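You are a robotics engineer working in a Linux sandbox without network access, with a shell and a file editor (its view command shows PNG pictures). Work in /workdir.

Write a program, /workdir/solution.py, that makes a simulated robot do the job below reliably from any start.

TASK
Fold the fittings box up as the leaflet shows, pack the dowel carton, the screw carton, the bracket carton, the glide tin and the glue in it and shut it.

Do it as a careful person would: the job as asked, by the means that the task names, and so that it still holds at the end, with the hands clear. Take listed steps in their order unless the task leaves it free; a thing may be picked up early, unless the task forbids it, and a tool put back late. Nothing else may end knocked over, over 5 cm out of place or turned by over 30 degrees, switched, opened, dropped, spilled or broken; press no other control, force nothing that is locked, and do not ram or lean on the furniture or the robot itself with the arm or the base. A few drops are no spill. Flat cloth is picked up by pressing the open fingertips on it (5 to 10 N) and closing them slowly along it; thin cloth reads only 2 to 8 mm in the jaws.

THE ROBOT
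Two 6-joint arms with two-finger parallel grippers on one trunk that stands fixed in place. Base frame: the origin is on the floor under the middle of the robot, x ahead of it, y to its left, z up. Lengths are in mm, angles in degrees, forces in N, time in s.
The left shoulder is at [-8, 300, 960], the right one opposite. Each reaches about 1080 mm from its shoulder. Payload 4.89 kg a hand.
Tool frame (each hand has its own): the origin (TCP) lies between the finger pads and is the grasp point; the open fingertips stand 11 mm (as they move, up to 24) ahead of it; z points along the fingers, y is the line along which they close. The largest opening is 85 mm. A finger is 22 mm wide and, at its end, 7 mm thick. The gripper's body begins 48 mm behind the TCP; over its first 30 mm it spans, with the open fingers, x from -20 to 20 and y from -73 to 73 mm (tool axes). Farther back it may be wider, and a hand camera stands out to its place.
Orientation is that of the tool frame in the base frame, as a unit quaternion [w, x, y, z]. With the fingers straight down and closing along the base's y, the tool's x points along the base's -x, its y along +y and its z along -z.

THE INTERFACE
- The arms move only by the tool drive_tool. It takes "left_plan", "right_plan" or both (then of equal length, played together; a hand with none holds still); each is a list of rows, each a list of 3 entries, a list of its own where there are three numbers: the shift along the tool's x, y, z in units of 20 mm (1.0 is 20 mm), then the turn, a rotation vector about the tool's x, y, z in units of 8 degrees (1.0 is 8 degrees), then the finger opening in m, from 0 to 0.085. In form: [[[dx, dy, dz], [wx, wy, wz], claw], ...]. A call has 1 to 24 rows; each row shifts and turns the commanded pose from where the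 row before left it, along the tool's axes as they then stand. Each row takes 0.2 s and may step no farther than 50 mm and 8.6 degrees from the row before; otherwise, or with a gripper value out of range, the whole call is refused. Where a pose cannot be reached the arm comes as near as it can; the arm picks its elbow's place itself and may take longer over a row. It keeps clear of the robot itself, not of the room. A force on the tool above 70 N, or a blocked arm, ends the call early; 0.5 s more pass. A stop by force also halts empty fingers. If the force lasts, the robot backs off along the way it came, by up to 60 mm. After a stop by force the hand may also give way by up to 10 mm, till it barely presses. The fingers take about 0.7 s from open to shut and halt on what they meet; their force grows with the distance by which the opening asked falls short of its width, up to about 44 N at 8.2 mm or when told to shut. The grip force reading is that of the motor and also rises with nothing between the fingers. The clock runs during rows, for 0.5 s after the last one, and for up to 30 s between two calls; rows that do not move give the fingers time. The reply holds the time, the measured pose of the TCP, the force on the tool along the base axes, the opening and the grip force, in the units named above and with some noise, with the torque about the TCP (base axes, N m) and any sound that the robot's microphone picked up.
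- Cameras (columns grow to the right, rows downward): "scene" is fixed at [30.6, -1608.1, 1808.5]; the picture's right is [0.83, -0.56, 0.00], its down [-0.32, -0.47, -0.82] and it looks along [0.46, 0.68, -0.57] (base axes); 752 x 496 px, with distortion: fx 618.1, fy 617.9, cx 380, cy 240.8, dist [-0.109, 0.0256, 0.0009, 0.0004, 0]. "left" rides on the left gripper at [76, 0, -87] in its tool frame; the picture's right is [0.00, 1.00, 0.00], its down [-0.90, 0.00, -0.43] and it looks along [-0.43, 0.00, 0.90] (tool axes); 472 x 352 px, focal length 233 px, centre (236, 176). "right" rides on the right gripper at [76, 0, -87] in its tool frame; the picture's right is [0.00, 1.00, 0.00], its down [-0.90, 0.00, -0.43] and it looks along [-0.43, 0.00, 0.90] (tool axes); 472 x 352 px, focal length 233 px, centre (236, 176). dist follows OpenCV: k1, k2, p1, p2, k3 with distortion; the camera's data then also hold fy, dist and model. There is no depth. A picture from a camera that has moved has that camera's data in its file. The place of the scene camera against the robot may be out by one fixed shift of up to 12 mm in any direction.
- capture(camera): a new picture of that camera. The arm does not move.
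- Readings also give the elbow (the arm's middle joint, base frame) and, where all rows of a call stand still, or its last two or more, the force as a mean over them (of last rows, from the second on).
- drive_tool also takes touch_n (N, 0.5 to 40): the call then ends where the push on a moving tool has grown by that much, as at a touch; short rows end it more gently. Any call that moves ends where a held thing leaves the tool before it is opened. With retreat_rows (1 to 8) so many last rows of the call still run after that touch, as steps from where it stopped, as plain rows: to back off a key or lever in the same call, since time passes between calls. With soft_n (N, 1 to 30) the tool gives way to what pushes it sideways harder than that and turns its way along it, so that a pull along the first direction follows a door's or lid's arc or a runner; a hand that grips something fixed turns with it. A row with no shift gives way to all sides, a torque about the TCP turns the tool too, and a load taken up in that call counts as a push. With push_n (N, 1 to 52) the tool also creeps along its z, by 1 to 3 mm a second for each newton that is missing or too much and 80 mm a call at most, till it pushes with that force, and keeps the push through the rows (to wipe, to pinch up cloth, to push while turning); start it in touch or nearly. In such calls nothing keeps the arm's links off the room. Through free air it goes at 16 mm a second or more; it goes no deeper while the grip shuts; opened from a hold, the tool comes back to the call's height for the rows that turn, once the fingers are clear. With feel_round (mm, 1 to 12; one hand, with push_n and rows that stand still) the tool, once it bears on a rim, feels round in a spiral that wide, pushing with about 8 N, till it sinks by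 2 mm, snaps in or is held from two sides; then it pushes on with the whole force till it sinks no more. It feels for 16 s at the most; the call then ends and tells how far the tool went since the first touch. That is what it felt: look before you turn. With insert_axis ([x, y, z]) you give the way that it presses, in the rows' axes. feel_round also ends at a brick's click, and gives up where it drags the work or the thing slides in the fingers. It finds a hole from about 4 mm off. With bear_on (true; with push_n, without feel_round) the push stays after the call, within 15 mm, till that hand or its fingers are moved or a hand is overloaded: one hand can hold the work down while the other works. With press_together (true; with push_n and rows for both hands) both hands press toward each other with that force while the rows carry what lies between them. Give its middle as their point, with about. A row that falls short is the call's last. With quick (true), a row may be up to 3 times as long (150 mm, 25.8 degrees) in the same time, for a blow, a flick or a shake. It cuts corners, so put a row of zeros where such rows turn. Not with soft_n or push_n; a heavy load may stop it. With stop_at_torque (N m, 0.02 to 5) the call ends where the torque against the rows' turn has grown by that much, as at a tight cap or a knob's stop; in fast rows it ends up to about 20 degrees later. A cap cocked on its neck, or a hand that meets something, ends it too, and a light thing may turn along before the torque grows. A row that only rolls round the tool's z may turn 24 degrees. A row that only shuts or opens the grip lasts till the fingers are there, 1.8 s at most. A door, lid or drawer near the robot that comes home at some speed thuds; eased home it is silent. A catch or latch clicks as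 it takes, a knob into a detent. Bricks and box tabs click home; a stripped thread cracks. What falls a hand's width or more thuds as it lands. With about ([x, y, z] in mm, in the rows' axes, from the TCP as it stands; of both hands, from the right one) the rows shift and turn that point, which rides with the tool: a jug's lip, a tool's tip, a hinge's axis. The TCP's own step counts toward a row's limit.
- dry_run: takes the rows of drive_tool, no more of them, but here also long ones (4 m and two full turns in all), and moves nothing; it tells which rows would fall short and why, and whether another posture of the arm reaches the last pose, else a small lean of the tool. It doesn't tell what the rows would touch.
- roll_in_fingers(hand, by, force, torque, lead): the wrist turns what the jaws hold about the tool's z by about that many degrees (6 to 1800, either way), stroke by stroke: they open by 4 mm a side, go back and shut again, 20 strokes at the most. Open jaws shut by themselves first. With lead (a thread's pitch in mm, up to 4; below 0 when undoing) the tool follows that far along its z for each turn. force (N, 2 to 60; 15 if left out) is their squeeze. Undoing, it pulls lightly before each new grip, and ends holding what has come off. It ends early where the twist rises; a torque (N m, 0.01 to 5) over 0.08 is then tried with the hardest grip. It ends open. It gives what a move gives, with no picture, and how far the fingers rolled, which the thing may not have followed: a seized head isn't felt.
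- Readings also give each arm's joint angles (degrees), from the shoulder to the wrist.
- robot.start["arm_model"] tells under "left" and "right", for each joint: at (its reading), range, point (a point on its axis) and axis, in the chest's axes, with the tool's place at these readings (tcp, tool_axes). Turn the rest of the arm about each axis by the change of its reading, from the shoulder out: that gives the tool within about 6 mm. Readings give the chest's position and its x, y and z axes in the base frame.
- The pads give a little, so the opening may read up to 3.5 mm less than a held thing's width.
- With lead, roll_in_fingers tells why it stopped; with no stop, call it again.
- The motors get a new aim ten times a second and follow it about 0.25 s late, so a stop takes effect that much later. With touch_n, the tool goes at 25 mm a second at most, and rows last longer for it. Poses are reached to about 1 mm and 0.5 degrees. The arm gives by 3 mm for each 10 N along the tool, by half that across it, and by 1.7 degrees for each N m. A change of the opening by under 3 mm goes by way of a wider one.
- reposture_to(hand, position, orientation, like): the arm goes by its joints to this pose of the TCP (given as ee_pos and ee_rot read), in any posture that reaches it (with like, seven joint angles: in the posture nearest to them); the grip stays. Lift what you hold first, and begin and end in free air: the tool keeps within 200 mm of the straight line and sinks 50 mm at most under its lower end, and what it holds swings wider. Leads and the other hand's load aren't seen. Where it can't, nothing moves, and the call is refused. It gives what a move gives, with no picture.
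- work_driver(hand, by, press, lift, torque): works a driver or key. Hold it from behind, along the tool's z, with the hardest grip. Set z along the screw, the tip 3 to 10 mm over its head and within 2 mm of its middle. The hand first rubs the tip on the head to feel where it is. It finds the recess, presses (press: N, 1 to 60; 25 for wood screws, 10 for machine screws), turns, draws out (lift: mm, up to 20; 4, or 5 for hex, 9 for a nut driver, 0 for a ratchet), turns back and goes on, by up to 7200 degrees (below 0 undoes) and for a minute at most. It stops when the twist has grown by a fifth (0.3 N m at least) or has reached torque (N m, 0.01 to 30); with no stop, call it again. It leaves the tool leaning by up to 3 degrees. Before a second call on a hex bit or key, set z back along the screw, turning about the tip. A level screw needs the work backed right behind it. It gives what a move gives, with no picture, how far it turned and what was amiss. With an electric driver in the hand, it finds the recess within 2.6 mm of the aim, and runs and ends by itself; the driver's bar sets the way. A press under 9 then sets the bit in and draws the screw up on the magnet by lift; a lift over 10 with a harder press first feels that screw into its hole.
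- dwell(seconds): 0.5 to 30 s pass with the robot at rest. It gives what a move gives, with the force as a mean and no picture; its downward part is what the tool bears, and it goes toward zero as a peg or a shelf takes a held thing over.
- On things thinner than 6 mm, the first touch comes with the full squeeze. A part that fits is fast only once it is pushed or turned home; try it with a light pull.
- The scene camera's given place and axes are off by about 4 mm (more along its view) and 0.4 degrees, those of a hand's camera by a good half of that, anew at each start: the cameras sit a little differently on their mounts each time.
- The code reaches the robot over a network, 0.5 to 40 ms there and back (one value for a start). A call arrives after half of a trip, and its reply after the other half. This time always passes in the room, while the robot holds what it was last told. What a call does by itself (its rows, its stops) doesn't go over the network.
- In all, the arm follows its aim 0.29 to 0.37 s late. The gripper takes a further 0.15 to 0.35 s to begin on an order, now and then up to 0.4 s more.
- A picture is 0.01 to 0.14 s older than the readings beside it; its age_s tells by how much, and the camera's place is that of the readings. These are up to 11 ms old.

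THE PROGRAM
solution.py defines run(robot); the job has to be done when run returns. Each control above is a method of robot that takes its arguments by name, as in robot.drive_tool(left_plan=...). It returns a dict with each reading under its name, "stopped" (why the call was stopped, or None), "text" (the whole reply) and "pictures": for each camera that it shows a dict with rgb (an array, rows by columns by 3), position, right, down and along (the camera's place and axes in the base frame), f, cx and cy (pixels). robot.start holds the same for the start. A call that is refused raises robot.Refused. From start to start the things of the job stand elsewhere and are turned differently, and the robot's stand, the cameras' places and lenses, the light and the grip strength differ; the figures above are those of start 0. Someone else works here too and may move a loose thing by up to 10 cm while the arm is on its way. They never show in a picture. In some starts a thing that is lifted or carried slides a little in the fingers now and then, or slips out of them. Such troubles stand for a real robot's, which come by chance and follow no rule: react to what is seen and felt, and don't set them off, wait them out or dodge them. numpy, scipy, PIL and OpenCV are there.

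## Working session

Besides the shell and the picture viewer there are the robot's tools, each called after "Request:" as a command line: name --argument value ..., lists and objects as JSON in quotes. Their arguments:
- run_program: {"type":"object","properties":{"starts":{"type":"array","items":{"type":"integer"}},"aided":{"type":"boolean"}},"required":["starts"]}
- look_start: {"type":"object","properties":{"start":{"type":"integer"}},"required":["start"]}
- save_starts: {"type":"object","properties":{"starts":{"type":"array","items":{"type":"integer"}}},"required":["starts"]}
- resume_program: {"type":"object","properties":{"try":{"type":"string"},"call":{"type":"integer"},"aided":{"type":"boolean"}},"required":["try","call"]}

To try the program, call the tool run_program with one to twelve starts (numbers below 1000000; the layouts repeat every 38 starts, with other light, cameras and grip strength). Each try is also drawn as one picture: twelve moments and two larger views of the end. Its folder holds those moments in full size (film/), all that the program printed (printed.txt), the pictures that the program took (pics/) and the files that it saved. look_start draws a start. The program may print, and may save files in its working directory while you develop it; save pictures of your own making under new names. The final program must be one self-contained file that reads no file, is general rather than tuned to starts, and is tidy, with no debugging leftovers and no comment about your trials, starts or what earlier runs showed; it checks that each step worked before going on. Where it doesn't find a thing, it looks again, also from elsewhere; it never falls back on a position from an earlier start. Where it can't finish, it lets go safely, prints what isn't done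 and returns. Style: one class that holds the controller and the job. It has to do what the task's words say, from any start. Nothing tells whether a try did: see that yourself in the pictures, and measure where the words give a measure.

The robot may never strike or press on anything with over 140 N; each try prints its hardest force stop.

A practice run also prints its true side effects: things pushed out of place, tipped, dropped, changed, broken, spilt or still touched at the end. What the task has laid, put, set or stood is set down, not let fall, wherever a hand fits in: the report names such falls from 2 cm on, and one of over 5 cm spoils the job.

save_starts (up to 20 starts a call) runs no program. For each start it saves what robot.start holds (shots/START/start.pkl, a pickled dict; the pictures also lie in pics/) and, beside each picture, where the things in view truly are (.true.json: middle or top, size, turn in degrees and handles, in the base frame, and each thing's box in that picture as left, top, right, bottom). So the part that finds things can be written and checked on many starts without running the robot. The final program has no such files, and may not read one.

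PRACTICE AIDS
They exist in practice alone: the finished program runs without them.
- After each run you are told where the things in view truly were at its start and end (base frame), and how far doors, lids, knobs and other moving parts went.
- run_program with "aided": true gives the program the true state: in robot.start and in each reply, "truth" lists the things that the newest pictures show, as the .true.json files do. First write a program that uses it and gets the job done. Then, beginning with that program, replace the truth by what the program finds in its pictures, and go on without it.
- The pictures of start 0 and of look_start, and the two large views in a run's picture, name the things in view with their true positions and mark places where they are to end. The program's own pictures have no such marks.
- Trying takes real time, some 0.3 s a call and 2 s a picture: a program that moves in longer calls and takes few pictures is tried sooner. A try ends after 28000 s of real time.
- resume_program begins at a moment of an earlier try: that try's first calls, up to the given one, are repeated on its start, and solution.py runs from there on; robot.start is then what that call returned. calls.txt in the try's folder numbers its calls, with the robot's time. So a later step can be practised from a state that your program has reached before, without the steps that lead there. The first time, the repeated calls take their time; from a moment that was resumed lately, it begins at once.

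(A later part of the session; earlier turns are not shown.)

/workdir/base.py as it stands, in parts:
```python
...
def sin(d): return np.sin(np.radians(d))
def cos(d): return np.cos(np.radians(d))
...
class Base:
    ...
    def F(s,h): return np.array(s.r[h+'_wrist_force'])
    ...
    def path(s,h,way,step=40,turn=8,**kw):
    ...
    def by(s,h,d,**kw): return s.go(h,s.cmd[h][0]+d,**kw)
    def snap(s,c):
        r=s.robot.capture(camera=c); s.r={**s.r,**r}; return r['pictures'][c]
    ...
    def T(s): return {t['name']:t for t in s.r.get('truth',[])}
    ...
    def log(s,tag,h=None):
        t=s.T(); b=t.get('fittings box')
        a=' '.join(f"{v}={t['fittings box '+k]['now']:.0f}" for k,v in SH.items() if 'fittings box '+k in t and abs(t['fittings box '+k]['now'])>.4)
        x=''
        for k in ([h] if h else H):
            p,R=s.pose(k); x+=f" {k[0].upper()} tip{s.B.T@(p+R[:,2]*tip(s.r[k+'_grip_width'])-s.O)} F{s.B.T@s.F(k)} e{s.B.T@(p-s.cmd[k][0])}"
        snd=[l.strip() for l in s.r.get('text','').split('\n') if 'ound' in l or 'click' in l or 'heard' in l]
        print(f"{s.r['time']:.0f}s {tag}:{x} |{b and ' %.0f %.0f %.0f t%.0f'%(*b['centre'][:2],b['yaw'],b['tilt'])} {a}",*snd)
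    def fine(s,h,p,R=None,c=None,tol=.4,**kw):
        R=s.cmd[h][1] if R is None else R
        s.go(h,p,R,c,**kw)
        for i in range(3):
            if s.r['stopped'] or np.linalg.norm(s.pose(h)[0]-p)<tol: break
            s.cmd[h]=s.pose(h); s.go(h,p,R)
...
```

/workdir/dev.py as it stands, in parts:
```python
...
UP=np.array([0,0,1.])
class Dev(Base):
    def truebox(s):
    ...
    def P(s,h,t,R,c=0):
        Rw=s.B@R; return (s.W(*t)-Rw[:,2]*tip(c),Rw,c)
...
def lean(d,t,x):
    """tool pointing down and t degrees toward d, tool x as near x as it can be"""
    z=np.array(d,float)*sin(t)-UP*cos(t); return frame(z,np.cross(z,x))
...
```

Request:
resume_program --try "017_start10" --call 227 --aided true

```text
start 10: the program ran to its end; ended at 388 s after 22 calls; force stops 0; side effects: kit box is still touched; picture: runs/018_start10/film.png
truly, at the start (base frame, mm): fittings box middle [769.0, -367.0, 741.0], turned 175.0 degrees; dowel carton middle [642.0, -113.0, 753.0], turned 96.0 degrees; fittings box inside top [769.0, -368.0, 743.0], turned 175.0 degrees; screw carton middle [662.0, -17.0, 752.0], turned 71.0 degrees; bracket carton middle [939.0, -176.0, 754.0], turned 30.0 degrees; glide tin middle [781.0, -107.0, 751.0], turned 172.0 degrees; glue middle [837.0, -16.0, 750.0], turned -42.0 degrees; fittings box right side middle [642.0, -356.0, 741.0], turned to 0.0 degrees (shut 90.0, open 0.0); fittings box right back ear middle [632.0, -471.0, 741.0], turned to 0.0 degrees (shut 90.0, open 0.0); fittings box right front ear middle [653.0, -238.0, 741.0], turned to -0.0 degrees (shut 90.0, open 0.0); fittings box right lid wing middle [632.0, -587.0, 741.0], turned to 0.0 degrees (shut 90.0, open 0.0); fittings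 box back wall middle [758.0, -483.0, 741.0], turned to -0.0 degrees (shut 90.0, open 0.0); fittings box front wall middle [779.0, -250.0, 741.0], turned to -0.0 degrees (shut 90.0, open 0.0); fittings box wall top middle [781.0, -222.0, 741.0], turned to -0.0 degrees (shut 90.0, open 0.0); fittings box inner wall middle [784.0, -194.0, 741.0], turned to -0.0 degrees (shut 90.0, open 0.0); fittings box lid middle [749.0, -594.0, 741.0], turned to 0.0 degrees (shut 90.0, open 0.0)
truly, at the end (base frame, mm): fittings box middle [767.0, -157.0, 741.0], turned -178.0 degrees; dowel carton middle [662.0, -1001.0, 753.0], turned 46.0 degrees; fittings box inside top [767.0, -159.0, 743.0], turned -178.0 degrees; screw carton middle [752.0, -960.0, 752.0], turned -38.0 degrees; bracket carton middle [829.0, -899.0, 754.0], turned -32.0 degrees; glue middle [752.0, -852.0, 750.0], turned -32.0 degrees; fittings box back wall middle [771.0, -274.0, 742.0], turned to 0.3 degrees (shut 90.0, open 0.0); fittings box inner wall middle [764.0, -53.0, 808.0], turned to 5.4 degrees (shut 90.0, open 0.0); fittings box left back ear middle [849.0, -247.0, 771.0], turned to 82.2 degrees (shut 90.0, open 0.0); fittings box right back ear middle [690.0, -251.0, 772.0], turned to 83.9 degrees (shut 90.0, open 0.0); fittings box wall top middle [764.0, -38.0, 785.0], turned to 64.9 degrees (shut 90.0, open 0.0); fittings box front wall middle [764.0, -51.0, 762.0], turned to 53.7 degrees (shut 90.0, open 0.0); fittings box right front ear middle [685.0, -67.0, 773.0], turned to 80.7 degrees (shut 90.0, open 0.0); fittings box left front ear middle [842.0, -62.0, 771.0], turned to 81.1 degrees (shut 90.0, open 0.0); fittings box left side middle [873.0, -154.0, 766.0], turned to 80.2 degrees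 (shut 90.0, open 0.0); fittings box right side middle [660.0, -161.0, 766.0], turned to 76.0 degrees (shut 90.0, open 0.0)
truly, parts that move: fittings box right side turns from 90 (shut) to 0 (open) degrees: 0 at the start, 0 to 91.6 on the way, 76 at the end; fittings box right back ear turns from 90 (shut) to 0 (open) degrees: 0 at the start, 0 to 84 on the way, 83.9 at the end; fittings box right front ear turns from 90 (shut) to 0 (open) degrees: -0 at the start, -0 to 125.2 on the way, 80.7 at the end; fittings box right lid wing turns from 90 (shut) to 0 (open) degrees: 0 at the start, 0 to 0 on the way, 0 at the end; fittings box back wall turns from 90 (shut) to 0 (open) degrees: -0 at the start, -0 to 2.5 on the way, 0.3 at the end; fittings box front wall turns from 90 (shut) to 0 (open) degrees: -0 at the start, -0 to 95.4 on the way, 53.7 at the end; fittings box wall top turns from 90 (shut) to 0 (open) degrees: -0 at the start, -0 to 89.3 on the way, 64.9 at the end; fittings box inner wall turns from 90 (shut) to 0 (open) degrees: -0 at the start, -2.6 to 15.4 on the way, 5.4 at the end
box [ 767.  -157.3  740. ] 181.76 11
368s (-185, 36, 40, 50)50.0: L tip[  -1.4 -166.2   51.7] F[0.9 0.3 0.2] e[-1.3 -0.3 -0.3] | 767 -157 -178 t0 Rs=69 Ls=72 Rfe=80 Lfe=81 Rbe=84 Lbe=82 fw=41 wt=54 iw=3
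371s (-140, 36, 40, 50)50.0: L tip[  -1.  -121.5   52. ] F[-0.7 -1.7  0.7] e[-0.9 -0.6 -0.1] | 767 -157 -178 t0 Rs=69 Ls=72 Rfe=80 Lfe=81 Rbe=84 Lbe=82 fw=53 wt=74 iw=4
372s (-120, 36, 40, 50)50.0: L tip[  -1.8 -101.    52.7] F[-0.4 -1.2  0. ] e[-1.7 -0.1  0.6] | 767 -157 -178 t0 Rs=69 Ls=72 Rfe=90 Lfe=88 Rbe=84 Lbe=82 fw=68 wt=75 iw=4
374s (-105, 36, 40, 50)50.0: L tip[ -1.1 -86.7  52.9] F[ 1.3 -1.   1.4] e[-1.1 -0.8  0.8] | 767 -157 -178 t0 Rs=70 Ls=73 Rfe=103 Lfe=100 Rbe=84 Lbe=82 fw=76 wt=73 iw=5
375s (-94, 36, 40, 50)50.5: L tip[ -2.1 -76.4  53.4] F[ 1.4 -4.5  2.5] e[-2.1 -1.4  1.3] | 767 -157 -178 t0 Rs=71 Ls=74 Rfe=110 Lfe=107 Rbe=84 Lbe=82 fw=83 wt=69 iw=5
376s (-86, 36, 40, 50)50.5: L tip[ -1.7 -69.1  53.3] F[-1.9 -5.4  3.3] e[-1.5 -2.   1.3] | 767 -157 -178 t0 Rs=72 Ls=75 Rfe=119 Lfe=116 Rbe=84 Lbe=82 fw=94 wt=58 iw=4
379s (-86, 36, 30, 48)47.5: L tip[ -1.8 -67.4  51.7] F[-0.4 -6.1  7.1] e[-1.7 -2.3  3.8] | 767 -157 -178 t0 Rs=76 Ls=77 Rfe=124 Lfe=122 Rbe=84 Lbe=82 fw=95 wt=60 iw=8
STOP stopped in row 3 (left hand): the held thing left the tool; the commanded p
382s (-88, 36, 20, 46)50.9: L tip[ -2.5 -66.2  51.5] F[-3.1 -2.6 11.7] e[-2.5  0.3  6.8] | 767 -157 -178 t0 Rs=79 Ls=80 Rfe=124 Lfe=123 Rbe=84 Lbe=82 fw=94 wt=64 iw=11
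383s (-90, 36, 10, 44)46.5: L tip[ -2.5 -66.5  53.7] F[-1.  -2.  24.8] e[-2.2  1.3 13.4] | 767 -157 -178 t0 Rs=80 Ls=80 Rfe=125 Rbe=84 Lbe=82 fw=94 wt=63 iw=15
STOP stopped in row 4 (left hand): the held thing left the tool; the commanded p
386s (-92, 34, 0, 40)42.9: L tip[ -3.3 -71.7  49.3] F[-2.4  2.2 29.7] e[-3.   0.4 14.9] | 767 -157 -178 t0 Rs=92 Ls=91 Rbe=84 Lbe=82 fw=90 wt=89 iw=7
388s off: L tip[  0.  -80.7  97.8] F[-0.5  0.3  0. ] e[ 0.  -0.4 -2.2] | 767 -157 -178 t0 Rs=76 Ls=80 Rfe=81 Lfe=81 Rbe=84 Lbe=82 fw=54 wt=65 iw=5
```

```bash
cd /workdir; for r in 005 006 007 008 012 013; do echo == $r; cut -c1-200 runs/${r}_start10/printed.txt | sed -e 's/| (\[[^)]*)//' | tail -32; done | cut -c1-170 | head -190
```

```text
== 005
9s press: L tip[ 30.3 -54.7   7.7] F[ 2.  -2.  11.2] e[0.1 0.  7.6] R tip[ 52.2 197.2 185.3] F[ 0.1 -1.1 -0.6] e[ 0.3 -1.  -0.5]  
13s above: L tip[ 30.1 -54.7   7.7] F[ 2.4 -1.6 12.3] e[-0.1  0.1  7.6] R tip[-170.9   47.3    9.3] F[-0.3  0.3  0.3] e[ 0.  -2.6 -0.5]  
STOP stopped in row 1 (right hand): the force on the tool changed by as much as 
14s touch: R tip[-170.4   46.8   -0.5] F[0.3 1.1 0.6] e[0. 0. 0.]  
15s up: R tip[-171.8   50.    -0. ] F[0.5 0.1 0.1] e[-0.8  0.1 -0.5]  
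16s in 156: R tip[-167.5   50.4   -0.2] F[-0.2 -0.5  0.3] e[-0.5  0.6 -0.7]  
17s in 154: R tip[-165.6   51.5   -0.3] F[0.6 0.2 0.4] e[-0.6  1.6 -0.8]  
18s in 153: R tip[-165.1   50.6    0.1] F[-0.3 -0.3  0.1] e[-1.1  0.7 -0.4]  
18s in 152: R tip[-163.6   51.1   -0.4] F[-1.2 -1.2  1.9] e[-0.6  1.2 -0.9]  
19s in 151: R tip[-162.5   51.8   -0.4] F[-0.4 -0.1  0.1] e[-0.5  1.9 -0.9]  
20s in 150: R tip[-161.6   52.    -0.1] F[-1.   0.  -0.4] e[-0.7  2.1 -0.6]  
21s arc 3: R tip[-161.8   52.1    1.6] F[0.2 0.  0.9] e[-0.8  2.2 -1.4]  
22s arc 6: R tip[-161.6   52.     3.9] F[0.1 0.2 0.2] e[-0.8  2.1 -1.6]  
22s arc 10: R tip[-161.5   51.6    6.8] F[-0.4  0.3  0.1] e[-1.2  1.7 -2. ]  
24s arc 20: R tip[-159.    51.7   15.7] F[ 0.1 -0.1  0. ] e[-0.8  1.8 -1.2]  
25s arc 30: R tip[-154.3   51.9   21.8] F[-0.7 -0.3 -0.5] e[ 0.3  1.9 -1.2]  
26s arc 45: R tip[-147.7   51.8   29.9] F[-0.2  0.1 -0.4] e[-0.9  1.9 -0.8]  
27s arc 60: R tip[-136.7   50.9   35.3] F[ 0.4  0.5 -0.1] e[ 0.2  1.  -0.8]  
28s arc 75: R tip[-125.2   50.7   37.2] F[-0.6  0.9 -0.1] e[-0.1  0.8 -1.4]  
30s arc 90: R tip[-113.6   50.7   37.1] F[0.2 0.6 0.4] e[-1.1  0.8 -0.9]  
31s fold 90: R tip[-115.9   51.5   40.1] F[-0.5  0.1  0.5] e[-1.3  1.7 -1.2]  
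33s back 90: R tip[-151.5   51.1   12.2] F[ 0.9 -0.4 -0.5] e[-0.7  1.2 -0.9]  
39s dwell: L tip[ 30.2 -54.6   8.1] F[ 0.6 -0.4  1.2] e[-0.   0.1  8. ] R tip[-151.4   51.2   12.2] F[ 0.8 -0.3  0.5] e[-0.6  1.3 -0.9]  
41s fold 110: R tip[-100.8   51.1   39.2] F[0.1 0.  0.2] e[-0.   1.2 -0.4]  
44s back 110: R tip[-150.4   51.3   11.8] F[0.7 0.6 0.4] e[ 0.4  1.4 -1.3]  
49s dwell: L tip[ 30.2 -54.6   8.1] F[-0.1  0.5  1.5] e[-0.   0.1  8. ] R tip[-150.4   51.3   11.8] F[0.2 1.  0.6] e[ 0.4  1.4 -1.3]  
52s fold 130: R tip[-88.4  50.8  31.2] F[-0.3 -0.4  0.1] e[-0.1  0.9 -2. ]  
55s back 130: R tip[-150.    50.7   12.3] F[ 0.4 -0.2 -0.4] e[ 0.8  0.8 -0.8]  
61s dwell: L tip[ 30.2 -54.6   8.1] F[ 0.5 -1.1  0.8] e[-0.   0.1  8. ] R tip[-150.    50.8   12.3] F[ 0.1 -0.3 -0.7] e[ 0.9  0.9 -0.8]  
64s fold 150: R tip[-78.3  52.7  22.2] F[-0.4 -0.4  0. ] e[ 0.6  2.8 -0.8]  
67s back 150: R tip[-150.2   52.2   11.7] F[-0.2  0.4 -0.1] e[ 0.6  2.3 -1.4]  
73s dwell: L tip[ 30.2 -54.6   8.1] F[-0.2 -0.4  1.3] e[-0.   0.1  8. ] R tip[-150.1   52.3   11.8] F[-0.5 -0.9 -0.1] e[ 0.7  2.4 -1.3]  
== 006
STOP stopped in row 1 (left hand): the force on the tool changed by as much as w
8s touch: L tip[ 29.7 -54.6   8. ] F[ 0.4 -1.2  1.1] e[0. 0. 0.]  
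9s press: L tip[ 29.6 -54.7   7.8] F[ 1.  -1.   9.8] e[ 0.  -0.1 -0.3]  
03, 0.0001, 1.0]]
14s above: L tip[ 29.4 -54.7   7.8] F[ 5.9 -4.  23.9] e[-0.1 -0.2 -0.4] R tip[-171.3   48.4    7.9] F[-0.6 -0.3 -0.5] e[-0.3 -1.5 -1.9]  
15s down: R tip[-171.5   47.8   -0.3] F[-0.9  0.3  2.1] e[-0.5 -2.1 -1.1]  
STOP stopped in row 1 (right hand): the force on the tool changed by as much as 
16s side: L tip[ 29.4 -54.7   7.8] F[ 6.6 -4.4 25.1] e[-0.1 -0.2 -0.4] R tip[-169.6   48.3   -0.4] F[1.2 0.  1.4] e[0. 0. 0.]  
158.6636980386221
17s in: L tip[ 29.4 -54.6   7.8] F[ 5.7 -4.6 24.4] e[-0.1 -0.1 -0.4] R tip[-168.9   49.4    0.3] F[-0.2  0.4  0.1] e[-1.2 -0.5 -0.5]  
18s arc 3: R tip[-168.2   49.9    2.8] F[ 0.2  0.6 -0.4] e[-0.6  0.  -0.5]  
18s arc 6: R tip[-167.5   49.9    4.9] F[ 0.3  0.6 -0.4] e[-0.1 -0.  -0.9]  
19s arc 10: R tip[-166.8   49.4    7.9] F[-0.1 -1.  -0.5] e[-0.  -0.5 -1.2]  
20s arc 20: R tip[-164.5   50.    16.4] F[ 0.2 -0.1 -0.1] e[-0.1  0.1 -0.8]  
21s arc 30: R tip[-160.4   49.3   22.7] F[-0.6 -0.1  0.3] e[-0.1 -0.6 -0.6]  
23s arc 45: R tip[-151.4   50.1   30.2] F[-1.   0.1  0.1] e[ 0.1  0.2 -0.8]  
24s arc 60: R tip[-139.9   50.    36.4] F[ 0.4  0.2 -0.1] e[0.2 0.1 0. ]  
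25s arc 75: R tip[-126.6   50.8   38.5] F[-0.5  0.3 -0.1] e[ 0.2  0.9 -0.4]  
27s arc 90: R tip[-112.6   50.7   37.8] F[-0.5 -0.1 -0.9] e[ 0.   0.8 -0.5]  
28s fold 90: R tip[-114.8   50.    40.7] F[ 0.7 -0.3 -0.9] e[-0.2  0.1 -0.6]  
31s back 90: R tip[-150.3   49.7   12.1] F[ 0.1  0.7 -0.4] e[ 0.6 -0.2 -1. ]  
33s fold 110: R tip[-100.8   50.    39.2] F[ 0.2 -0.2 -0.8] e[-0.1  0.1 -0.4]  
36s back 110: R tip[-150.5   50.    12.4] F[-0.2  0.1 -0.5] e[ 0.3  0.1 -0.7]  
38s fold 130: R tip[-87.8  50.4  32.3] F[0.1 0.1 0.3] e[ 0.6  0.5 -0.9]  
41s back 130: R tip[-148.8   50.4   12.3] F[-0.2 -0.2  0.1] e[ 2.1  0.5 -0.8]  
45s fold 150: R tip[-78.   50.5  22.9] F[-0.8 -0.5 -0.5] e[ 1.   0.6 -0.1]  
48s back 150: R tip[-150.2   50.5   12.4] F[-0.  -0.6  0.1] e[ 0.7  0.6 -0.7]  
48s end: L tip[ 28.9 -54.2   7.6] F[ 4.3 -2.3 24. ] e[-0.5  0.3 -0.6] R tip[-150.2   50.5   12.4] F[-0.  -0.6  0.1] e[ 0.7  0.6 -0.7]  
== 007
STOP stopped in row 1 (left hand): the force on the tool changed by as much as w
8s touch: L tip[ 29.9 -54.7   8.1] F[0.3 1.  1.3] e[0. 0. 0.]  
8s press: L tip[ 29.8 -54.8   7.8] F[ 1.8 -1.9  8.7] e[ 0.  -0.1 -0.3]  
03, 0.0001, 1.0]]
15s above: R tip[-166.7   49.7    4.7] F[-0.  -1.  -0.3] e[ 0.1 -0.4 -0.1]  
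16s down: R tip[-166.6   48.9    1.4] F[ 0.2 -0.9  0.9] e[ 0.2 -1.2  0.6]  
17s in 154: R tip[-164.5   49.4    1.2] F[-1.  -0.3 -0.1] e[ 0.4 -0.6  0.4]  
18s in 153: R tip[-162.7   48.7    1.1] F[-0.3  0.4 -0.1] e[ 1.1 -1.3  0.3]  
18s in 152: R tip[-162.5   48.8    0.9] F[-0.6 -0.7 -0.4] e[ 0.3 -1.2  0.1]  
19s in 151: R tip[-162.3   48.8    2. ] F[-3.2 -0.8 -1.2] e[-0.4 -1.2  1.2]  Ls=1
20s in 150: R tip[-162.1   49.4    1.5] F[-6.6 -0.6  1.1] e[-1.  -0.6  0.7]  Ls=1
21s arc 3: R tip[-161.5   50.1    3.5] F[-5.4  1.5 -0.9] e[-0.5  0.1  0.2]  Ls=3
22s arc 6: R tip[-161.1   50.2    5.8] F[-4.9  1.7 -0.2] e[-0.3  0.2 -0. ]  Ls=6
22s arc 10: R tip[-161.    50.     8.8] F[-5.1  0.6 -2.7] e[-0.7 -0.  -0.3]  Ls=8
24s arc 20: R tip[-157.4   49.4   17.8] F[ 0.8  0.3 -0.6] e[ 0.6 -0.6  0.6]  
25s arc 30: R tip[-153.1   50.    24.3] F[0.2 0.2 0.2] e[1.3 0.  1. ]  
26s arc 45: R tip[-145.9   49.6   32.5] F[ 0.5 -0.2 -0.8] e[ 0.7 -0.4  1.5]  
27s arc 60: R tip[-135.    49.2   37.9] F[-0.4  0.6 -0.2] e[ 1.7 -0.8  1.5]  
28s arc 75: R tip[-124.6   49.3   40.5] F[-0.1 -0.  -0.7] e[ 0.4 -0.7  1.6]  
30s arc 90: R tip[-111.2   48.7   38.7] F[ 0.6 -0.   0. ] e[ 1.2 -1.3  0.4]  
31s fold 90: R tip[-114.1   48.7   42.4] F[-0.5 -0.1 -0.3] e[ 0.3 -1.3  1.1]  
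33s back 90: R tip[-150.5   49.4   13.9] F[-0.1  0.4 -0.7] e[ 0.2 -0.6  0.8]  
36s fold 110: R tip[-100.5   48.8   41. ] F[-0.3 -0.2 -0.5] e[ 0.2 -1.2  1.4]  
38s back 110: R tip[-150.    49.2   14. ] F[ 0.2  0.8 -0.2] e[ 0.7 -0.8  0.9]  
41s fold 130: R tip[-87.7  49.   35.1] F[-0.1 -0.  -1.3] e[ 0.6 -1.   1.9]  
44s back 130: R tip[-150.6   49.3   12.9] F[ 0.4 -0.2 -0.4] e[ 0.1 -0.8 -0.2]  
47s fold 150: R tip[-78.4  49.   23.5] F[ 0.6 -0.3  0.5] e[ 0.4 -1.   0.5]  
51s back 150: R tip[-150.1   50.1   13.9] F[0.1 0.6 0.9] e[0.6 0.1 0.8]  
51s end: L tip[ 29.4 -53.7   7.6] F[ 3.8 -2.3 24.5] e[-0.3  0.9 -0.6] R tip[-150.1   50.1   13.9] F[0.1 0.6 0.9] e[0.6 0.1 0.8]  
== 008
STOP stopped in row 1 (left hand): the force on the tool changed by as much as w
18s above: L tip[28.2  0.9  7.4] F[ 10.7 -10.6  42.5] e[-0.6  0.7 -0.8] R tip[-164.7   -0.3    2.9] F[-0.5  0.3 -0.1] e[ 0.3 -0.2  0.1]  
23s in 149: R tip[-163.1    0.7    2.3] F[-16.1  -0.4   0.5] e[-2.8  0.7  2. ]  Ls=2
24s arc 3: R tip[-162.9    0.7    3.8] F[-12.    0.4  -0.4] e[-2.7  0.7  1. ]  Ls=4
26s arc 6: R tip[-162.5    0.7    6.1] F[-11.1  -0.5  -1.2] e[-2.5  0.8  0.8]  Ls=7
27s arc 10: R tip[-162.1    0.8    9.7] F[-13.1  -0.5  -1.8] e[-2.6  0.8  1.2]  Ls=11
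29s arc 15: R tip[-161.5    1.    13.2] F[-11.9   0.4  -3.7] e[-2.9  1.   0.6]  Ls=15
30s arc 20: R tip[-159.7    1.    18.8] F[-13.3   0.7   0.3] e[-2.3  1.   2.3]  Ls=21
32s arc 25: R tip[-158.3    1.    22. ] F[-11.6   0.4   0.7] e[-2.5  1.   1.7]  Ls=26
34s arc 30: R tip[-156.7    1.    25.6] F[-10.5   1.4   0.1] e[-2.8  1.   1.6]  Ls=30
35s arc 40: R tip[-147.8   -0.8   31.2] F[-0.6  0.7 -0.5] e[ 0.9 -0.8  0.4]  Ls=12
37s arc 50: R tip[-142.4   -0.    37.1] F[-0.3 -0.   0.3] e[ 0.5 -0.   0.5]  Ls=12
39s arc 60: R tip[-135.6   -0.2   41.7] F[ 0.1 -0.2  0.3] e[ 0.6 -0.2  0.4]  Ls=12
41s off: R tip[-168.8    0.7   60.5] F[ 0.2  0.1 -0.4] e[2.1 0.7 0.7]  Ls=12
45s fold 60: R tip[-134.7    0.3   37.8] F[-5.7 -1.6  3.2] e[-0.3  0.4  2.9]  Ls=66
47s back 60: R tip[-168.6    0.7    3.1] F[ 0.1 -0.7 -0.2] e[2.3 0.7 0.3]  Ls=32
51s fold 90: R tip[-113.6   -0.    41.9] F[-3.3 -0.3 -0.8] e[ 1.  -0.   0.6]  Ls=92
54s back 90: R tip[-169.     2.     2.8] F[ 0.3 -0.4 -0.5] e[1.9 2.  0. ]  Ls=46
58s fold 110: R tip[-100.4    0.5   40.1] F[-4.6 -0.1  0.1] e[0.4 0.5 0.5]  Ls=111
61s back 110: R tip[-168.6    0.5    3.5] F[ 0.4 -0.3 -0.8] e[2.2 0.5 0.7]  Ls=57
65s fold 130: R tip[-87.9   0.6  35.5] F[-4.  -0.5  1.3] e[0.4 0.6 2.3]  Ls=129
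69s back 130: R tip[-169.    -0.2    3.3] F[-0.4 -0.4  0.6] e[ 1.9 -0.2  0.5]  Ls=67
74s fold 150: R tip[-80.7   0.8  28.2] F[-8.4 -1.6  6.7] e[-1.5  0.9  5.2]  Ls=142 Lfe=-16 Lbe=-16
78s back 150: R tip[-168.4    0.2    3.5] F[ 0.1 -0.8  0.3] e[2.4 0.2 0.7]  Ls=76 Lfe=-4 Lbe=-4
98s end: L tip[26.9  2.6  7.8] F[ 5.4 -4.5 42.8] e[-1.7  2.3 -0.6] R tip[-168.5    0.3    3.6] F[-0.9  0.3 -0.3] e[2.3 0.3 0.8]  Ls=76 Lfe=-4 Lbe=-4
== 012
box [ 768.8 -366.8  740. ] 174.95 10
box [ 779.2 -311.7  740. ] 172.24 10
93s hold: L tip[ 10.8 -67.1   5.7] F[13.5 -6.  41.7] e[ 0.4  0.2 -0.8] R tip[-168.9   57.3  132. ] F[ 1.5  0.3 -0.1] e[ 1.3 -2.8  2. ]  
103s edge: R tip[-163.1  -19.7    0.2] F[ 0.2 -0.1  0.3] e[0. 0. 0.]  Ls=1
105s lifted: R tip[-154.6  -19.8   27.7] F[-0.2  0.2  0.2] e[-0.2  0.2  1.3]  
107s down: R tip[-169.1  -20.8    2.9] F[-0.1  0.1  0.4] e[ 0.  -0.8  0.9]  
113s swept 135: R tip[-82.7  29.3  41.3] F[ 8.4  1.6 16.8] e[ 1.4 -0.8  9.3]  Ls=127
136s off: L tip[  8.3 -66.3   5.8] F[ 7.1 -3.2 44.2] e[-1.9  0.9 -0.7] R tip[-148.9   58.9  100.5] F[-0.2 -0.  -0.1] e[ 1.1 -1.1  0.5]  Ls=79
147s edge: R tip[159.8 -19.4  -0.2] F[ 2.5 -1.   0.9] e[0. 0. 0.]  Ls=79
149s lifted: R tip[151.5 -20.   24.5] F[-0.2  0.2  0.5] e[0.1 0.  0.3]  Ls=79
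151s down: R tip[165.6 -19.5   2.5] F[ 0.7 -0.5  0.6] e[-0.   0.5  0.5]  Ls=79
157s swept 135: R tip[86.1 30.5 29.9] F[-0.5  0.3  0.6] e[-0.3  0.5  0.2]  Rs=2 Ls=79
161s off: L tip[  6.8 -66.2   5.7] F[ 1.5 -1.  42.1] e[-3.4  1.  -0.8] R tip[149.8  60.3  98.5] F[-0.3  0.2  0.1] e[ 0.   0.4 -1.5]  Rs=2 Ls=79
167s ear 1 1: R tip[83.2 60.8 26. ] F[-0.6 -0.5  0.4] e[ 0.1  0.5 -0. ]  Rs=2 Ls=79
169s off: R tip[77.3 99.1 74.9] F[0.5 0.8 0.3] e[ 1.1  0.3 -0.1]  Rs=2 Ls=79
176s ear -1 1: R tip[-83.4  61.7  27.1] F[-0.2  0.1  0.7] e[-0.1  1.4  1.1]  Rs=2 Ls=75 Lbe=152
178s off: R tip[-75.5  98.8  75.4] F[-0.   0.1  0.4] e[ 1.  -0.   0.4]  Rs=2 Ls=72 Lbe=79
== 013
box [ 759.1 -210.6  740. ] 183.96 8
box [ 760.9 -155.2  740. ] 181.29 11
157s hold: L tip[ -0.3 -54.5   4.7] F[11.3 -5.9 44.1] e[ 0.1 -0.  -0.6] R tip[-167.8   60.8  132.6] F[-0.2 -0.2 -0.1] e[2.4 0.9 2.6]  
164s edge: R tip[-162.5  -20.8   -0.1] F[0.1 0.4 0.5] e[0. 0. 0.]  Ls=1
166s pressed 4.2: R tip[-162.4  -20.5   -0. ] F[-13.7  -3.1  -0.3] e[-3.8  0.3  0.1]  Ls=1
169s lifted: R tip[-157.2  -19.8   21.6] F[-12.5  -3.8   0. ] e[-3.9  0.4  0.2]  Ls=27
170s down: R tip[-168.1  -18.4   -0. ] F[-0.4 -0.4 -0.3] e[ 0.4  1.6 -2. ]  Ls=8
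176s swept 135: R tip[-84.9  31.1  31.4] F[-3.3  0.3  1.2] e[-0.2  1.2 -0.2]  Ls=134
209s off: L tip[ -1.6 -53.3   4.7] F[ 7.4 -2.5 44.2] e[-1.2  1.2 -0.6] R tip[-150.1   61.1   97.6] F[ 0.3 -0.4 -0.4] e[-0.1  1.1 -2.4]  Ls=80
219s edge: R tip[161.5 -20.1  -0.2] F[-0.1 -0.4 -0.2] e[0. 0. 0.]  Ls=80
222s pressed 4.5: R tip[161.2 -20.1  -0.2] F[11.3  2.6  1. ] e[ 3.9 -0.1  0. ]  Ls=80
224s lifted: R tip[155.6 -20.   20.4] F[16.2  2.9  1. ] e[ 3.4 -0.1 -0.3]  Rs=24 Ls=80
225s down: R tip[167.6 -20.4   3.1] F[-0.5  0.  -0.1] e[ 0.1 -0.4  1.1]  Rs=6 Ls=80
232s swept 135: R tip[85.9 28.1 33.2] F[1.4 0.7 3.1] e[ 0.6 -2.   2.3]  Rs=129 Ls=80
243s off: L tip[ -3.9 -53.1   4.8] F[ 2.7 -1.2 44.9] e[-3.3  1.4 -0.6] R tip[149.5  57.8 100.5] F[-0.3 -0.3  0.8] e[-0.5 -2.3  0.5]  Rs=76 Ls=80
249s ear 1 1: R tip[82.8 58.7 27. ] F[0.3 0.1 0. ] e[-0.5 -1.8  1. ]  Rs=71 Ls=80 Rbe=162
251s off: R tip[75.8 98.  75.5] F[-0.2 -0.6  1. ] e[-0.6 -0.9  0.5]  Rs=68 Ls=80 Rbe=84
258s ear -1 1: R tip[-83.5  58.   26.9] F[ 0.4  0.4 -0.7] e[-0.3 -2.4  0.9]  Rs=68 Ls=74 Rbe=84 Lbe=158
260s off: R tip[-77.3  95.8  76.6] F[0.  0.1 0.4] e[-1.  -3.2  1.6]  Rs=68 Ls=72 Rbe=84 Lbe=82
```

```bash
cd /workdir; tail -1 runs/018_start10/calls.txt; cat > solution.py <<'E'
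import sys,os
sys.path.insert(0,'/workdir')
from dev import *
def run(robot):
    b=Dev(robot); W=b.W; D=b.D; b.claw={'left':44,'right':0}
    b.snap('right'); b.snap('left'); b.snap('scene'); b.truebox(); h='left'
    def G(l): return lean([0,1,0],l,[1,0,0])
    def U(y,z,l,w): return b.P(h,(0,y+w/2*cos(l),z+w/2*sin(l)),G(l),w)
    b.path(h,[U(-102,115,0,44),U(-185,100,30,50)])
    for w in [[(-185,60,40,50),(-175,38,40,50)],[(-120,38,40,50)],[(-105,38,40,50)],[(-94,38,40,50)],[(-94,38,30,48)],[(-94,38,20,46)],[(-94,38,14,44)],[(-94,38,7,44)],[(-94,36,0,40)],[(-94,24,0,36)],[(-94,18,0,28)],[(-94,18,0,20)],[(-94,18,0,14)],[(-92,18,0,6)]]:
        b.path(h,[U(*q) for q in w]+[U(*w[-1])]*2,step=8); b.log(str(w[-1])+str(b.r['left_grip_width']),h)
        if b.F(h)[2]>25: break
    b.snap(h)
    b.path(h,[U(-102,w[-1][1],0,44)]*3+[U(-102,100,0,44)]); b.snap(h); b.log('off',h)
E
```

```text
249 388.1 s capture
```

Request:
resume_program --try "018_start10" --call 249 --aided true

```text
start 10: the program ran to its end; ended at 413 s after 19 calls; force stops 0; side effects: kit box is still touched; picture: runs/019_start10/film.png
truly, at the start (base frame, mm): fittings box middle [769.0, -367.0, 741.0], turned 175.0 degrees; dowel carton middle [642.0, -113.0, 753.0], turned 96.0 degrees; fittings box inside top [769.0, -368.0, 743.0], turned 175.0 degrees; screw carton middle [662.0, -17.0, 752.0], turned 71.0 degrees; bracket carton middle [939.0, -176.0, 754.0], turned 30.0 degrees; glide tin middle [781.0, -107.0, 751.0], turned 172.0 degrees; glue middle [837.0, -16.0, 750.0], turned -42.0 degrees; fittings box right side middle [642.0, -356.0, 741.0], turned to 0.0 degrees (shut 90.0, open 0.0); fittings box right back ear middle [632.0, -471.0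, 741.0], turned to 0.0 degrees (shut 90.0, open 0.0); fittings box right front ear middle [653.0, -238.0, 741.0], turned to -0.0 degrees (shut 90.0, open 0.0); fittings box right lid wing middle [632.0, -587.0, 741.0], turned to 0.0 degrees (shut 90.0, open 0.0); fittings box back wall middle [758.0, -483.0, 741.0], turned to -0.0 degrees (shut 90.0, open 0.0); fittings box front wall middle [779.0, -250.0, 741.0], turned to -0.0 degrees (shut 90.0, open 0.0); fittings box wall top middle [781.0, -222.0, 741.0], turned to -0.0 degrees (shut 90.0, open 0.0); fittings box inner wall middle [784.0, -194.0, 741.0], turned to -0.0 degrees (shut 90.0, open 0.0); fittings box lid middle [749.0, -594.0, 741.0], turned to 0.0 degrees (shut 90.0, open 0.0)
truly, at the end (base frame, mm): fittings box middle [768.0, -157.0, 741.0], turned -178.0 degrees; dowel carton middle [662.0, -1001.0, 753.0], turned 46.0 degrees; fittings box inside top [768.0, -159.0, 743.0], turned -178.0 degrees; screw carton middle [752.0, -960.0, 752.0], turned -38.0 degrees; bracket carton middle [829.0, -899.0, 754.0], turned -32.0 degrees; glue middle [752.0, -852.0, 750.0], turned -32.0 degrees; fittings box back wall middle [771.0, -274.0, 742.0], turned to 0.3 degrees (shut 90.0, open 0.0); fittings box inner wall middle [765.0, -60.0, 802.0], turned to 25.1 degrees (shut 90.0, open 0.0); fittings box left back ear middle [849.0, -247.0, 771.0], turned to 82.2 degrees (shut 90.0, open 0.0); fittings box right back ear middle [690.0, -251.0, 772.0], turned to 83.9 degrees (shut 90.0, open 0.0); fittings box wall top middle [764.0, -38.0, 785.0], turned to 65.0 degrees (shut 90.0, open 0.0); fittings box front wall middle [764.0, -51.0, 762.0], turned to 53.8 degrees (shut 90.0, open 0.0); fittings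 box right front ear middle [685.0, -67.0, 773.0], turned to 80.5 degrees (shut 90.0, open 0.0); fittings box left side middle [873.0, -154.0, 766.0], turned to 80.2 degrees (shut 90.0, open 0.0); fittings box right side middle [660.0, -161.0, 766.0], turned to 76.0 degrees (shut 90.0, open 0.0); fittings box lid middle [775.0, -386.0, 742.0], turned to -0.3 degrees (shut 90.0, open 0.0)
truly, parts that move: fittings box right side turns from 90 (shut) to 0 (open) degrees: 0 at the start, 0 to 91.7 on the way, 76 at the end; fittings box right back ear turns from 90 (shut) to 0 (open) degrees: 0 at the start, 0 to 83.9 on the way, 83.9 at the end; fittings box right front ear turns from 90 (shut) to 0 (open) degrees: -0 at the start, -0 to 125.8 on the way, 80.5 at the end; fittings box right lid wing turns from 90 (shut) to 0 (open) degrees: 0 at the start, 0 to 0 on the way, 0 at the end; fittings box back wall turns from 90 (shut) to 0 (open) degrees: -0 at the start, -0 to 0.3 on the way, 0.3 at the end; fittings box front wall turns from 90 (shut) to 0 (open) degrees: -0 at the start, -0 to 95.4 on the way, 53.8 at the end; fittings box wall top turns from 90 (shut) to 0 (open) degrees: -0 at the start, -0 to 89.3 on the way, 65 at the end; fittings box inner wall turns from 90 (shut) to 0 (open) degrees: -0 at the start, -0 to 41 on the way, 25.1 at the end
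box [ 767.2 -157.4  740. ] 181.85 11
394s (-175, 38, 40, 50)50.1: L tip[   0.6 -154.8   54.6] F[ 0.4 -0.   1. ] e[0.7 1.1 0.6] | 767 -157 -178 t0 Rs=76 Ls=80 Rfe=80 Lfe=81 Rbe=84 Lbe=82 fw=54 wt=65 iw=5
397s (-120, 38, 40, 50)50.1: L tip[  -0.2 -100.9   54.8] F[-1.4  0.6 -0.1] e[-0.2 -0.   0.7] | 767 -157 -178 t0 Rs=75 Ls=79 Rfe=83 Lfe=84 Rbe=84 Lbe=82 fw=68 wt=70 iw=5
398s (-105, 38, 40, 50)50.1: L tip[  0.1 -85.5  54.2] F[-0.2 -0.7  1.4] e[0.1 0.4 0.1] | 767 -157 -178 t0 Rs=75 Ls=78 Rfe=96 Lfe=92 Rbe=84 Lbe=82 fw=78 wt=69 iw=6
399s (-94, 38, 40, 50)50.6: L tip[  0.6 -76.7  54.4] F[ 0.1 -2.1  1.1] e[ 0.6 -1.7  0.3] | 767 -157 -178 t0 Rs=76 Ls=79 Rfe=102 Lfe=98 Rbe=84 Lbe=82 fw=83 wt=67 iw=6
402s (-94, 38, 30, 48)48.3: L tip[  0.5 -73.4  51. ] F[-0.2 -1.5  3.2] e[ 0.5 -0.2  1. ] | 767 -157 -178 t0 Rs=80 Ls=82 Rfe=111 Lfe=105 Rbe=84 Lbe=82 fw=88 wt=70 iw=8
404s (-94, 38, 20, 46)46.7: L tip[  0.1 -71.9  48.7] F[-0.4 -1.   4.3] e[0.2 0.4 2.7] | 767 -157 -178 t0 Rs=85 Ls=86 Rfe=111 Lfe=104 Rbe=84 Lbe=82 fw=88 wt=78 iw=10
STOP stopped in row 3 (left hand): the held thing left the tool; the commanded p
406s (-94, 38, 14, 44)43.5: L tip[  0.1 -71.9  45.5] F[ 1.4 -1.   5.8] e[0.1 0.8 2.3] | 767 -157 -178 t0 Rs=89 Ls=89 Rfe=111 Lfe=103 Rbe=84 Lbe=82 fw=89 wt=85 iw=9
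STOP stopped in row 3 (left hand): the held thing left the tool; the commanded p
408s (-94, 38, 7, 44)45.3: L tip[  0.1 -70.5  43.4] F[ 3.4 -0.3  6.2] e[0.  1.5 2.5] | 768 -157 -178 t0 Rs=92 Ls=90 Rfe=110 Lfe=102 Rbe=84 Lbe=82 fw=90 wt=88 iw=11
410s (-94, 36, 0, 40)42.7: L tip[ -0.3 -71.1  42.9] F[ 3.3 -0.2 14.3] e[-0.3  2.5  6.5] | 768 -157 -178 t0 Rs=92 Ls=89 Rfe=109 Lfe=99 Rbe=84 Lbe=82 fw=90 wt=80 iw=26
412s (-94, 24, 0, 36)38.9: L tip[ -0.6 -73.4  40.5] F[ 6.  -0.6 29.3] e[-0.5  2.2 16.1] | 768 -157 -178 t0 Rs=92 Ls=87 Rfe=106 Lfe=94 Rbe=84 Lbe=82 fw=90 wt=72 iw=41
413s off: L tip[ -0.2 -80.7  99.8] F[-0.5 -0.3 -0.5] e[-0.1 -0.7 -0.2] | 768 -157 -178 t0 Rs=76 Ls=80 Rfe=80 Rbe=84 Lbe=82 fw=54 wt=65 iw=25
```

```bash
cd /workdir; tail -1 runs/019_start10/calls.txt; cat > solution.py <<'E'
import sys,os
sys.path.insert(0,'/workdir')
from dev import *
def run(robot):
    b=Dev(robot); W=b.W; D=b.D; b.claw={'left':44,'right':0}
    b.snap('right'); b.snap('left'); b.snap('scene'); b.truebox(); h='left'
    def G(l): return lean([0,1,0],l,[1,0,0])
    def U(y,z,l,w): return b.P(h,(0,y+w/2*cos(l),z+w/2*sin(l)),G(l),w)
    b.path(h,[U(-102,115,0,44),U(-165,100,30,50)])
    for w in [[(-165,60,30,46),(-155,40,30,46)],[(-105,38,25,46)],[(-92,38,20,46)],[(-92,36,10,44)],[(-92,30,0,40)],[(-92,38,0,40)],[(-92,28,0,40)],[(-92,38,0,40)],[(-92,24,0,40)],[(-92,36,0,38)],[(-93,20,0,38)],[(-94,16,0,36)],[(-94,18,0,28)],[(-94,18,0,20)],[(-94,18,0,14)],[(-92,18,0,6)]]:
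        b.path(h,[U(*q) for q in w]+[U(*w[-1])]*2,step=8); b.log(str(w[-1])+str(b.r['left_grip_width']),h)
        if b.F(h)[2]>55: break
    b.snap(h)
    b.path(h,[U(-102,w[-1][1],0,44)]*3+[U(-102,100,0,44)]); b.snap(h); b.log('off',h)
E
```

```text
268 413.2 s capture
```

Request:
resume_program --try "019_start10" --call 268 --aided true

```text
start 10: the program ran to its end; ended at 448 s after 23 calls; force stops 0; side effects: kit box is still touched; picture: runs/020_start10/film.png
truly, at the start (base frame, mm): fittings box middle [769.0, -367.0, 741.0], turned 175.0 degrees; dowel carton middle [642.0, -113.0, 753.0], turned 96.0 degrees; fittings box inside top [769.0, -368.0, 743.0], turned 175.0 degrees; screw carton middle [662.0, -17.0, 752.0], turned 71.0 degrees; bracket carton middle [939.0, -176.0, 754.0], turned 30.0 degrees; glide tin middle [781.0, -107.0, 751.0], turned 172.0 degrees; glue middle [837.0, -16.0, 750.0], turned -42.0 degrees; fittings box right side middle [642.0, -356.0, 741.0], turned to 0.0 degrees (shut 90.0, open 0.0); fittings box right back ear middle [632.0, -471.0, 741.0], turned to 0.0 degrees (shut 90.0, open 0.0); fittings box right front ear middle [653.0, -238.0, 741.0], turned to -0.0 degrees (shut 90.0, open 0.0); fittings box right lid wing middle [632.0, -587.0, 741.0], turned to 0.0 degrees (shut 90.0, open 0.0); fittings box back wall middle [758.0, -483.0, 741.0], turned to -0.0 degrees (shut 90.0, open 0.0); fittings box front wall middle [779.0, -250.0, 741.0], turned to -0.0 degrees (shut 90.0, open 0.0); fittings box wall top middle [781.0, -222.0, 741.0], turned to -0.0 degrees (shut 90.0, open 0.0); fittings box inner wall middle [784.0, -194.0, 741.0], turned to -0.0 degrees (shut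 90.0, open 0.0); fittings box lid middle [749.0, -594.0, 741.0], turned to 0.0 degrees (shut 90.0, open 0.0)
truly, at the end (base frame, mm): fittings box middle [768.0, -158.0, 741.0], turned -178.0 degrees; dowel carton middle [662.0, -1001.0, 753.0], turned 46.0 degrees; fittings box inside top [768.0, -159.0, 743.0], turned -178.0 degrees; screw carton middle [752.0, -960.0, 752.0], turned -38.0 degrees; bracket carton middle [829.0, -899.0, 754.0], turned -32.0 degrees; glue middle [752.0, -852.0, 750.0], turned -32.0 degrees; fittings box back wall middle [771.0, -274.0, 741.0], turned to 0.2 degrees (shut 90.0, open 0.0); fittings box inner wall middle [765.0, -60.0, 800.0], turned to 51.8 degrees (shut 90.0, open 0.0); fittings box left back ear middle [849.0, -247.0, 771.0], turned to 82.1 degrees (shut 90.0, open 0.0); fittings box right back ear middle [690.0, -251.0, 772.0], turned to 83.9 degrees (shut 90.0, open 0.0); fittings box wall top middle [765.0, -37.0, 785.0], turned to 47.0 degrees (shut 90.0, open 0.0); fittings box front wall middle [765.0, -51.0, 762.0], turned to 53.8 degrees (shut 90.0, open 0.0); fittings box right front ear middle [686.0, -67.0, 773.0], turned to 80.4 degrees (shut 90.0, open 0.0); fittings box left side middle [874.0, -155.0, 766.0], turned to 80.1 degrees (shut 90.0, open 0.0); fittings box right side middle [661.0, -161.0, 766.0], turned to 76.0 degrees (shut 90.0, open 0.0); fittings box lid middle [775.0, -386.0, 742.0], turned to -0.2 degrees (shut 90.0, open 0.0)
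truly, parts that move: fittings box right side turns from 90 (shut) to 0 (open) degrees: 0 at the start, 0 to 92.2 on the way, 76 at the end; fittings box right back ear turns from 90 (shut) to 0 (open) degrees: 0 at the start, 0 to 83.9 on the way, 83.9 at the end; fittings box right front ear turns from 90 (shut) to 0 (open) degrees: -0 at the start, -0 to 125.9 on the way, 80.4 at the end; fittings box right lid wing turns from 90 (shut) to 0 (open) degrees: 0 at the start, 0 to 0 on the way, 0 at the end; fittings box back wall turns from 90 (shut) to 0 (open) degrees: -0 at the start, -0 to 0.3 on the way, 0.2 at the end; fittings box front wall turns from 90 (shut) to 0 (open) degrees: -0 at the start, -0 to 91.8 on the way, 53.8 at the end; fittings box wall top turns from 90 (shut) to 0 (open) degrees: -0 at the start, -0 to 88.1 on the way, 47 at the end; fittings box inner wall turns from 90 (shut) to 0 (open) degrees: -0 at the start, -0 to 97.9 on the way, 51.8 at the end
46)46.1: L tip[  0.6 -83.3  48.5] F[-1.6 -1.4  3.2] e[0.5 0.8 0.7] | 768 -157 -178 t0 Rs=80 Ls=81 Rfe=115 Rbe=84 Lbe=82 fw=86 wt=63 iw=25
421s (-92, 38, 20, 46)46.1: L tip[  0.9 -71.1  46.5] F[-1.  -1.8  2.2] e[ 0.9 -0.8  0.6] | 768 -157 -178 t0 Rs=84 Ls=84 Rfe=124 Rbe=84 Lbe=82 fw=91 wt=64 iw=25
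423s (-92, 36, 10, 44)45.5: L tip[  0.9 -70.6  47.9] F[ 2.8 -3.5 11.5] e[ 0.9 -0.4  7.8] | 768 -158 -178 t0 Rs=86 Ls=85 Rfe=125 Rbe=84 Lbe=82 fw=92 wt=58 iw=36
426s (-92, 30, 0, 40)42.8: L tip[  0.8 -70.1  49.2] F[ 8.9 -4.5 35.8] e[ 0.9  1.6 18.8] | 768 -158 -178 t0 Rs=88 Ls=86 Rfe=125 Rbe=84 Lbe=82 fw=91 wt=54 iw=44
428s (-92, 38, 0, 40)41.9: L tip[  0.8 -70.7  49. ] F[ 2.7 -2.5 22.2] e[ 0.9  1.2 10.7] | 768 -158 -178 t0 Rs=89 Ls=87 Rfe=125 Rbe=84 Lbe=82 fw=91 wt=57 iw=41
430s (-92, 28, 0, 40)42.4: L tip[  0.5 -70.3  47.1] F[ 7.5 -7.2 36.9] e[ 0.6  1.4 18.8] | 768 -158 -178 t0 Rs=91 Ls=88 Rfe=126 Rbe=84 Lbe=82 fw=91 wt=57 iw=44
432s (-92, 38, 0, 40)41.5: L tip[  0.4 -70.6  46.6] F[ 6.6 -5.3 17.8] e[0.4 1.1 8.4] | 768 -158 -178 t0 Rs=92 Ls=89 Rfe=126 Rbe=84 Lbe=82 fw=91 wt=58 iw=44
434s (-92, 24, 0, 40)43.6: L tip[  0.5 -69.8  45.6] F[ 7.5 -4.4 39.4] e[ 0.7  1.7 21.1] | 768 -158 -178 t0 Rs=92 Ls=89 Rfe=125 Rbe=84 Lbe=82 fw=91 wt=58 iw=45
436s (-92, 36, 0, 38)39.9: L tip[  0.3 -71.7  45.9] F[ 3.2 -3.3 18.3] e[0.2 0.8 9.7] | 768 -158 -178 t0 Rs=92 Ls=90 Rfe=124 Rbe=84 Lbe=82 fw=91 wt=57 iw=47
438s (-93, 20, 0, 38)41.1: L tip[  0.2 -71.   44.7] F[ 8.2 -4.3 43. ] e[ 0.4  2.5 24.3] | 768 -158 -178 t0 Rs=92 Ls=90 Rfe=122 Rbe=84 Lbe=82 fw=91 wt=54 iw=51
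440s (-94, 16, 0, 36)39.7: L tip[  0.5 -71.4  43.9] F[ 9.2 -3.3 47.9] e[ 0.5  3.8 27.4] | 768 -158 -178 t0 Rs=92 Ls=90 Rfe=120 Rbe=84 Lbe=82 fw=91 wt=52 iw=55
441s (-94, 18, 0, 28)36.8: L tip[  0.2 -72.7  43.4] F[ 8.9  6.6 43.4] e[ 0.3  6.7 24.6] | 768 -158 -178 t0 Rs=92 Ls=90 Rfe=117 Rbe=84 Lbe=82 fw=91 wt=41 iw=70
443s (-94, 18, 0, 20)35.2: L tip[  0.1 -74.6  41.9] F[ 4.4 10.5 40.2] e[ 0.3  8.7 22.8] | 768 -158 -178 t0 Rs=92 Ls=85 Rfe=112 Rbe=84 Lbe=82 fw=91 wt=28 iw=88
444s (-94, 18, 0, 14)34.3: L tip[  0.3 -75.8  41.1] F[ 2.9 15.1 36.2] e[ 0.5 10.3 21.9] | 768 -158 -178 t0 Rs=92 Ls=84 Rfe=110 Rbe=84 Lbe=82 fw=90 wt=27 iw=90
445s (-92, 18, 0, 6)33.2: L tip[  0.  -76.7  40.3] F[ 2.7 17.4 36.9] e[ 0.2 11.3 21.3] | 768 -158 -178 t0 Rs=92 Ls=82 Rfe=107 Rbe=84 Lbe=82 fw=89 wt=22 iw=98
448s off: L tip[ -0.7 -79.1  99.6] F[ 1.1  0.7 -0.1] e[-0.8  0.9 -0.4] | 768 -158 -178 t0 Rs=76 Ls=80 Rfe=80 Rbe=84 Lbe=82 fw=54 wt=47 iw=52
```

```bash
cd /workdir; cat runs/013_start10/solution.py; sed -n 60,85p runs/013_start10/calls.txt | tr '\n' ';'
```

```text
import sys,os
sys.path.insert(0,'/workdir')
from dev import *
def run(robot):
    b=Dev(robot); b.flat=True; W=b.W; D=b.D
    h='right'; b.claw[h]=85; b.claw['left']=0; b.snap(h); b.truebox()
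    R=frame(-UP,D(1,0,0))
    if R[:,1]@b.cmd[h][1][:,1]<0: R=frame(-UP,D(-1,0,0))
    b.fine(h,W(0,372,15),R); b.by(h,UP*-10,touch_n=2); b.by(h,UP*.5)
    b.by(h,D(0,-10,0),step=5); c=W(0,80,0); p,R=b.cmd[h]; Q=rot(UP,-3)
    b.go(h,c+Q@(p-c)+D(0,-50,0),Q@R,step=8); b.by(h,D(0,10,0)); b.rise(h,200)
    V=lean([0,1,0],0,[1,0,0])
    b.run(h,[(60,0,250)],V); b.snap(h); b.truebox(); b.flat=False
    b.run(h,[(-170,60,130)],V)
    b.holdb('left',0,-55,lean([0,1,0],15,[0,-1,0]),45); b.log('hold')
    for sx in (-1,1):
        b.run(h,[(sx*170,60,100),(sx*170,-20,40)],V); b.snap(h); b.snap('left')
        L=b.lift(h,(101.5*sx,-20,0),(sx,0,0),50,V); b.log('down',h)
        b.run(h,[(sx*168,30,2)],V)
        pts=b.sweep(h,(101.5*sx,30,0),(sx,0,0),L,V,12,135)
        b.r=robot.dwell(seconds=30 if sx<0 else 8); b.snap('left')
        b.run(h,pts[::-1][2:12:2]+[(sx*150,60,100)],V,step=15); b.log('off'); b.snap(h)
    for sx in (1,-1):
        b.ear(h,sx,1,V); b.snap(h)
    b.run(h,[(-100,200,150)],V); b.snap('scene')
60 125.9 s drive_tool;61 126.7 s drive_tool;62 128.3 s drive_tool;63 128.3 s capture;64 128.4 s capture;65 130.0 s drive_tool;66 130.8 s drive_tool;67 131.6 s drive_tool;68 132.4 s drive_tool;69 133.5 s drive_tool;70 134.3 s drive_tool;71 135.5 s drive_tool;72 137.5 s drive_tool;73 138.3 s drive_tool;74 140.1 s drive_tool;75 142.9 s drive_tool;76 142.9 s capture;77 144.9 s drive_tool;78 145.7 s drive_tool;79 149.6 s drive_tool;80 150.8 s drive_tool;81 151.6 s drive_tool;82 153.2 s drive_tool;83 154.0 s drive_tool;84 155.2 s drive_tool;85 156.8 s drive_tool;
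```

```bash
cd /workdir; cat > solution.py <<'E'
import sys,os
sys.path.insert(0,'/workdir')
from dev import *
def run(robot):
    b=Dev(robot); b.flat=True; W=b.W; D=b.D
    h='right'; b.claw[h]=0; b.claw['left']=0; b.snap(h); b.snap('scene'); b.truebox()
    p0=np.array([101.5,0,0]); o=np.array([1.,0,0]); x=np.array([0,1.,0])
    if (b.B@x)@b.cmd[h][1][:,0]<-.5: x=-x
    def G(l): return lean(o,l,x)
    def C(u,z,l,w):
        # back corner of inner finger at (u,z); lean l: tool top leans inward
        e=o*cos(l)+UP*sin(l)
        return b.P(h,p0+o*u+UP*z+e*(7.5+w/2),G(l),w)
    def log(t): b.log(t+' w%.1f g%.1f'%(b.r[h+'_grip_width'],b.r[h+'_grasp_force']),h)
    def pushrows(way,n=20):
        b.path(h,way,step=6,turn=4,push_n=n,insert_axis=(b.cmd[h][1].T@-UP).tolist())
    b.path(h,[C(-22,60,-2,69),C(-22,12,-2,69)]); b.fine(h,*C(-22,9,-2,69)); b.snap(h)
    b.by(h,-UP*10,touch_n=3); log('touch')
    b.cmd[h]=C(-22,3,-2,69)[:2]
    pushrows([C(-22,3,-2,69)]*3); log('press')
    pushrows([C(-22,3,-2,65)]*3+[C(-21,3,-2,61)]*4); log('squeeze')
    for l in (4,12,20,28,36):
        pushrows([C(-21,3,l,61-l*.15)]); log(f'rot {l}')
    b.snap(h)
    pushrows([C(-21,3,36,70)]*3+[C(-21,3,0,70)]); log('back'); b.snap(h)
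    for l,w in ((0,60),(6,54),(14,48),(20,42),(22,36),(16,28),(8,21),(0,15)):
        pushrows([C(-21,3,l,w)]*2); log(f'rot {l} {w}')
    b.snap(h)
E
```

```text
(no output)
```

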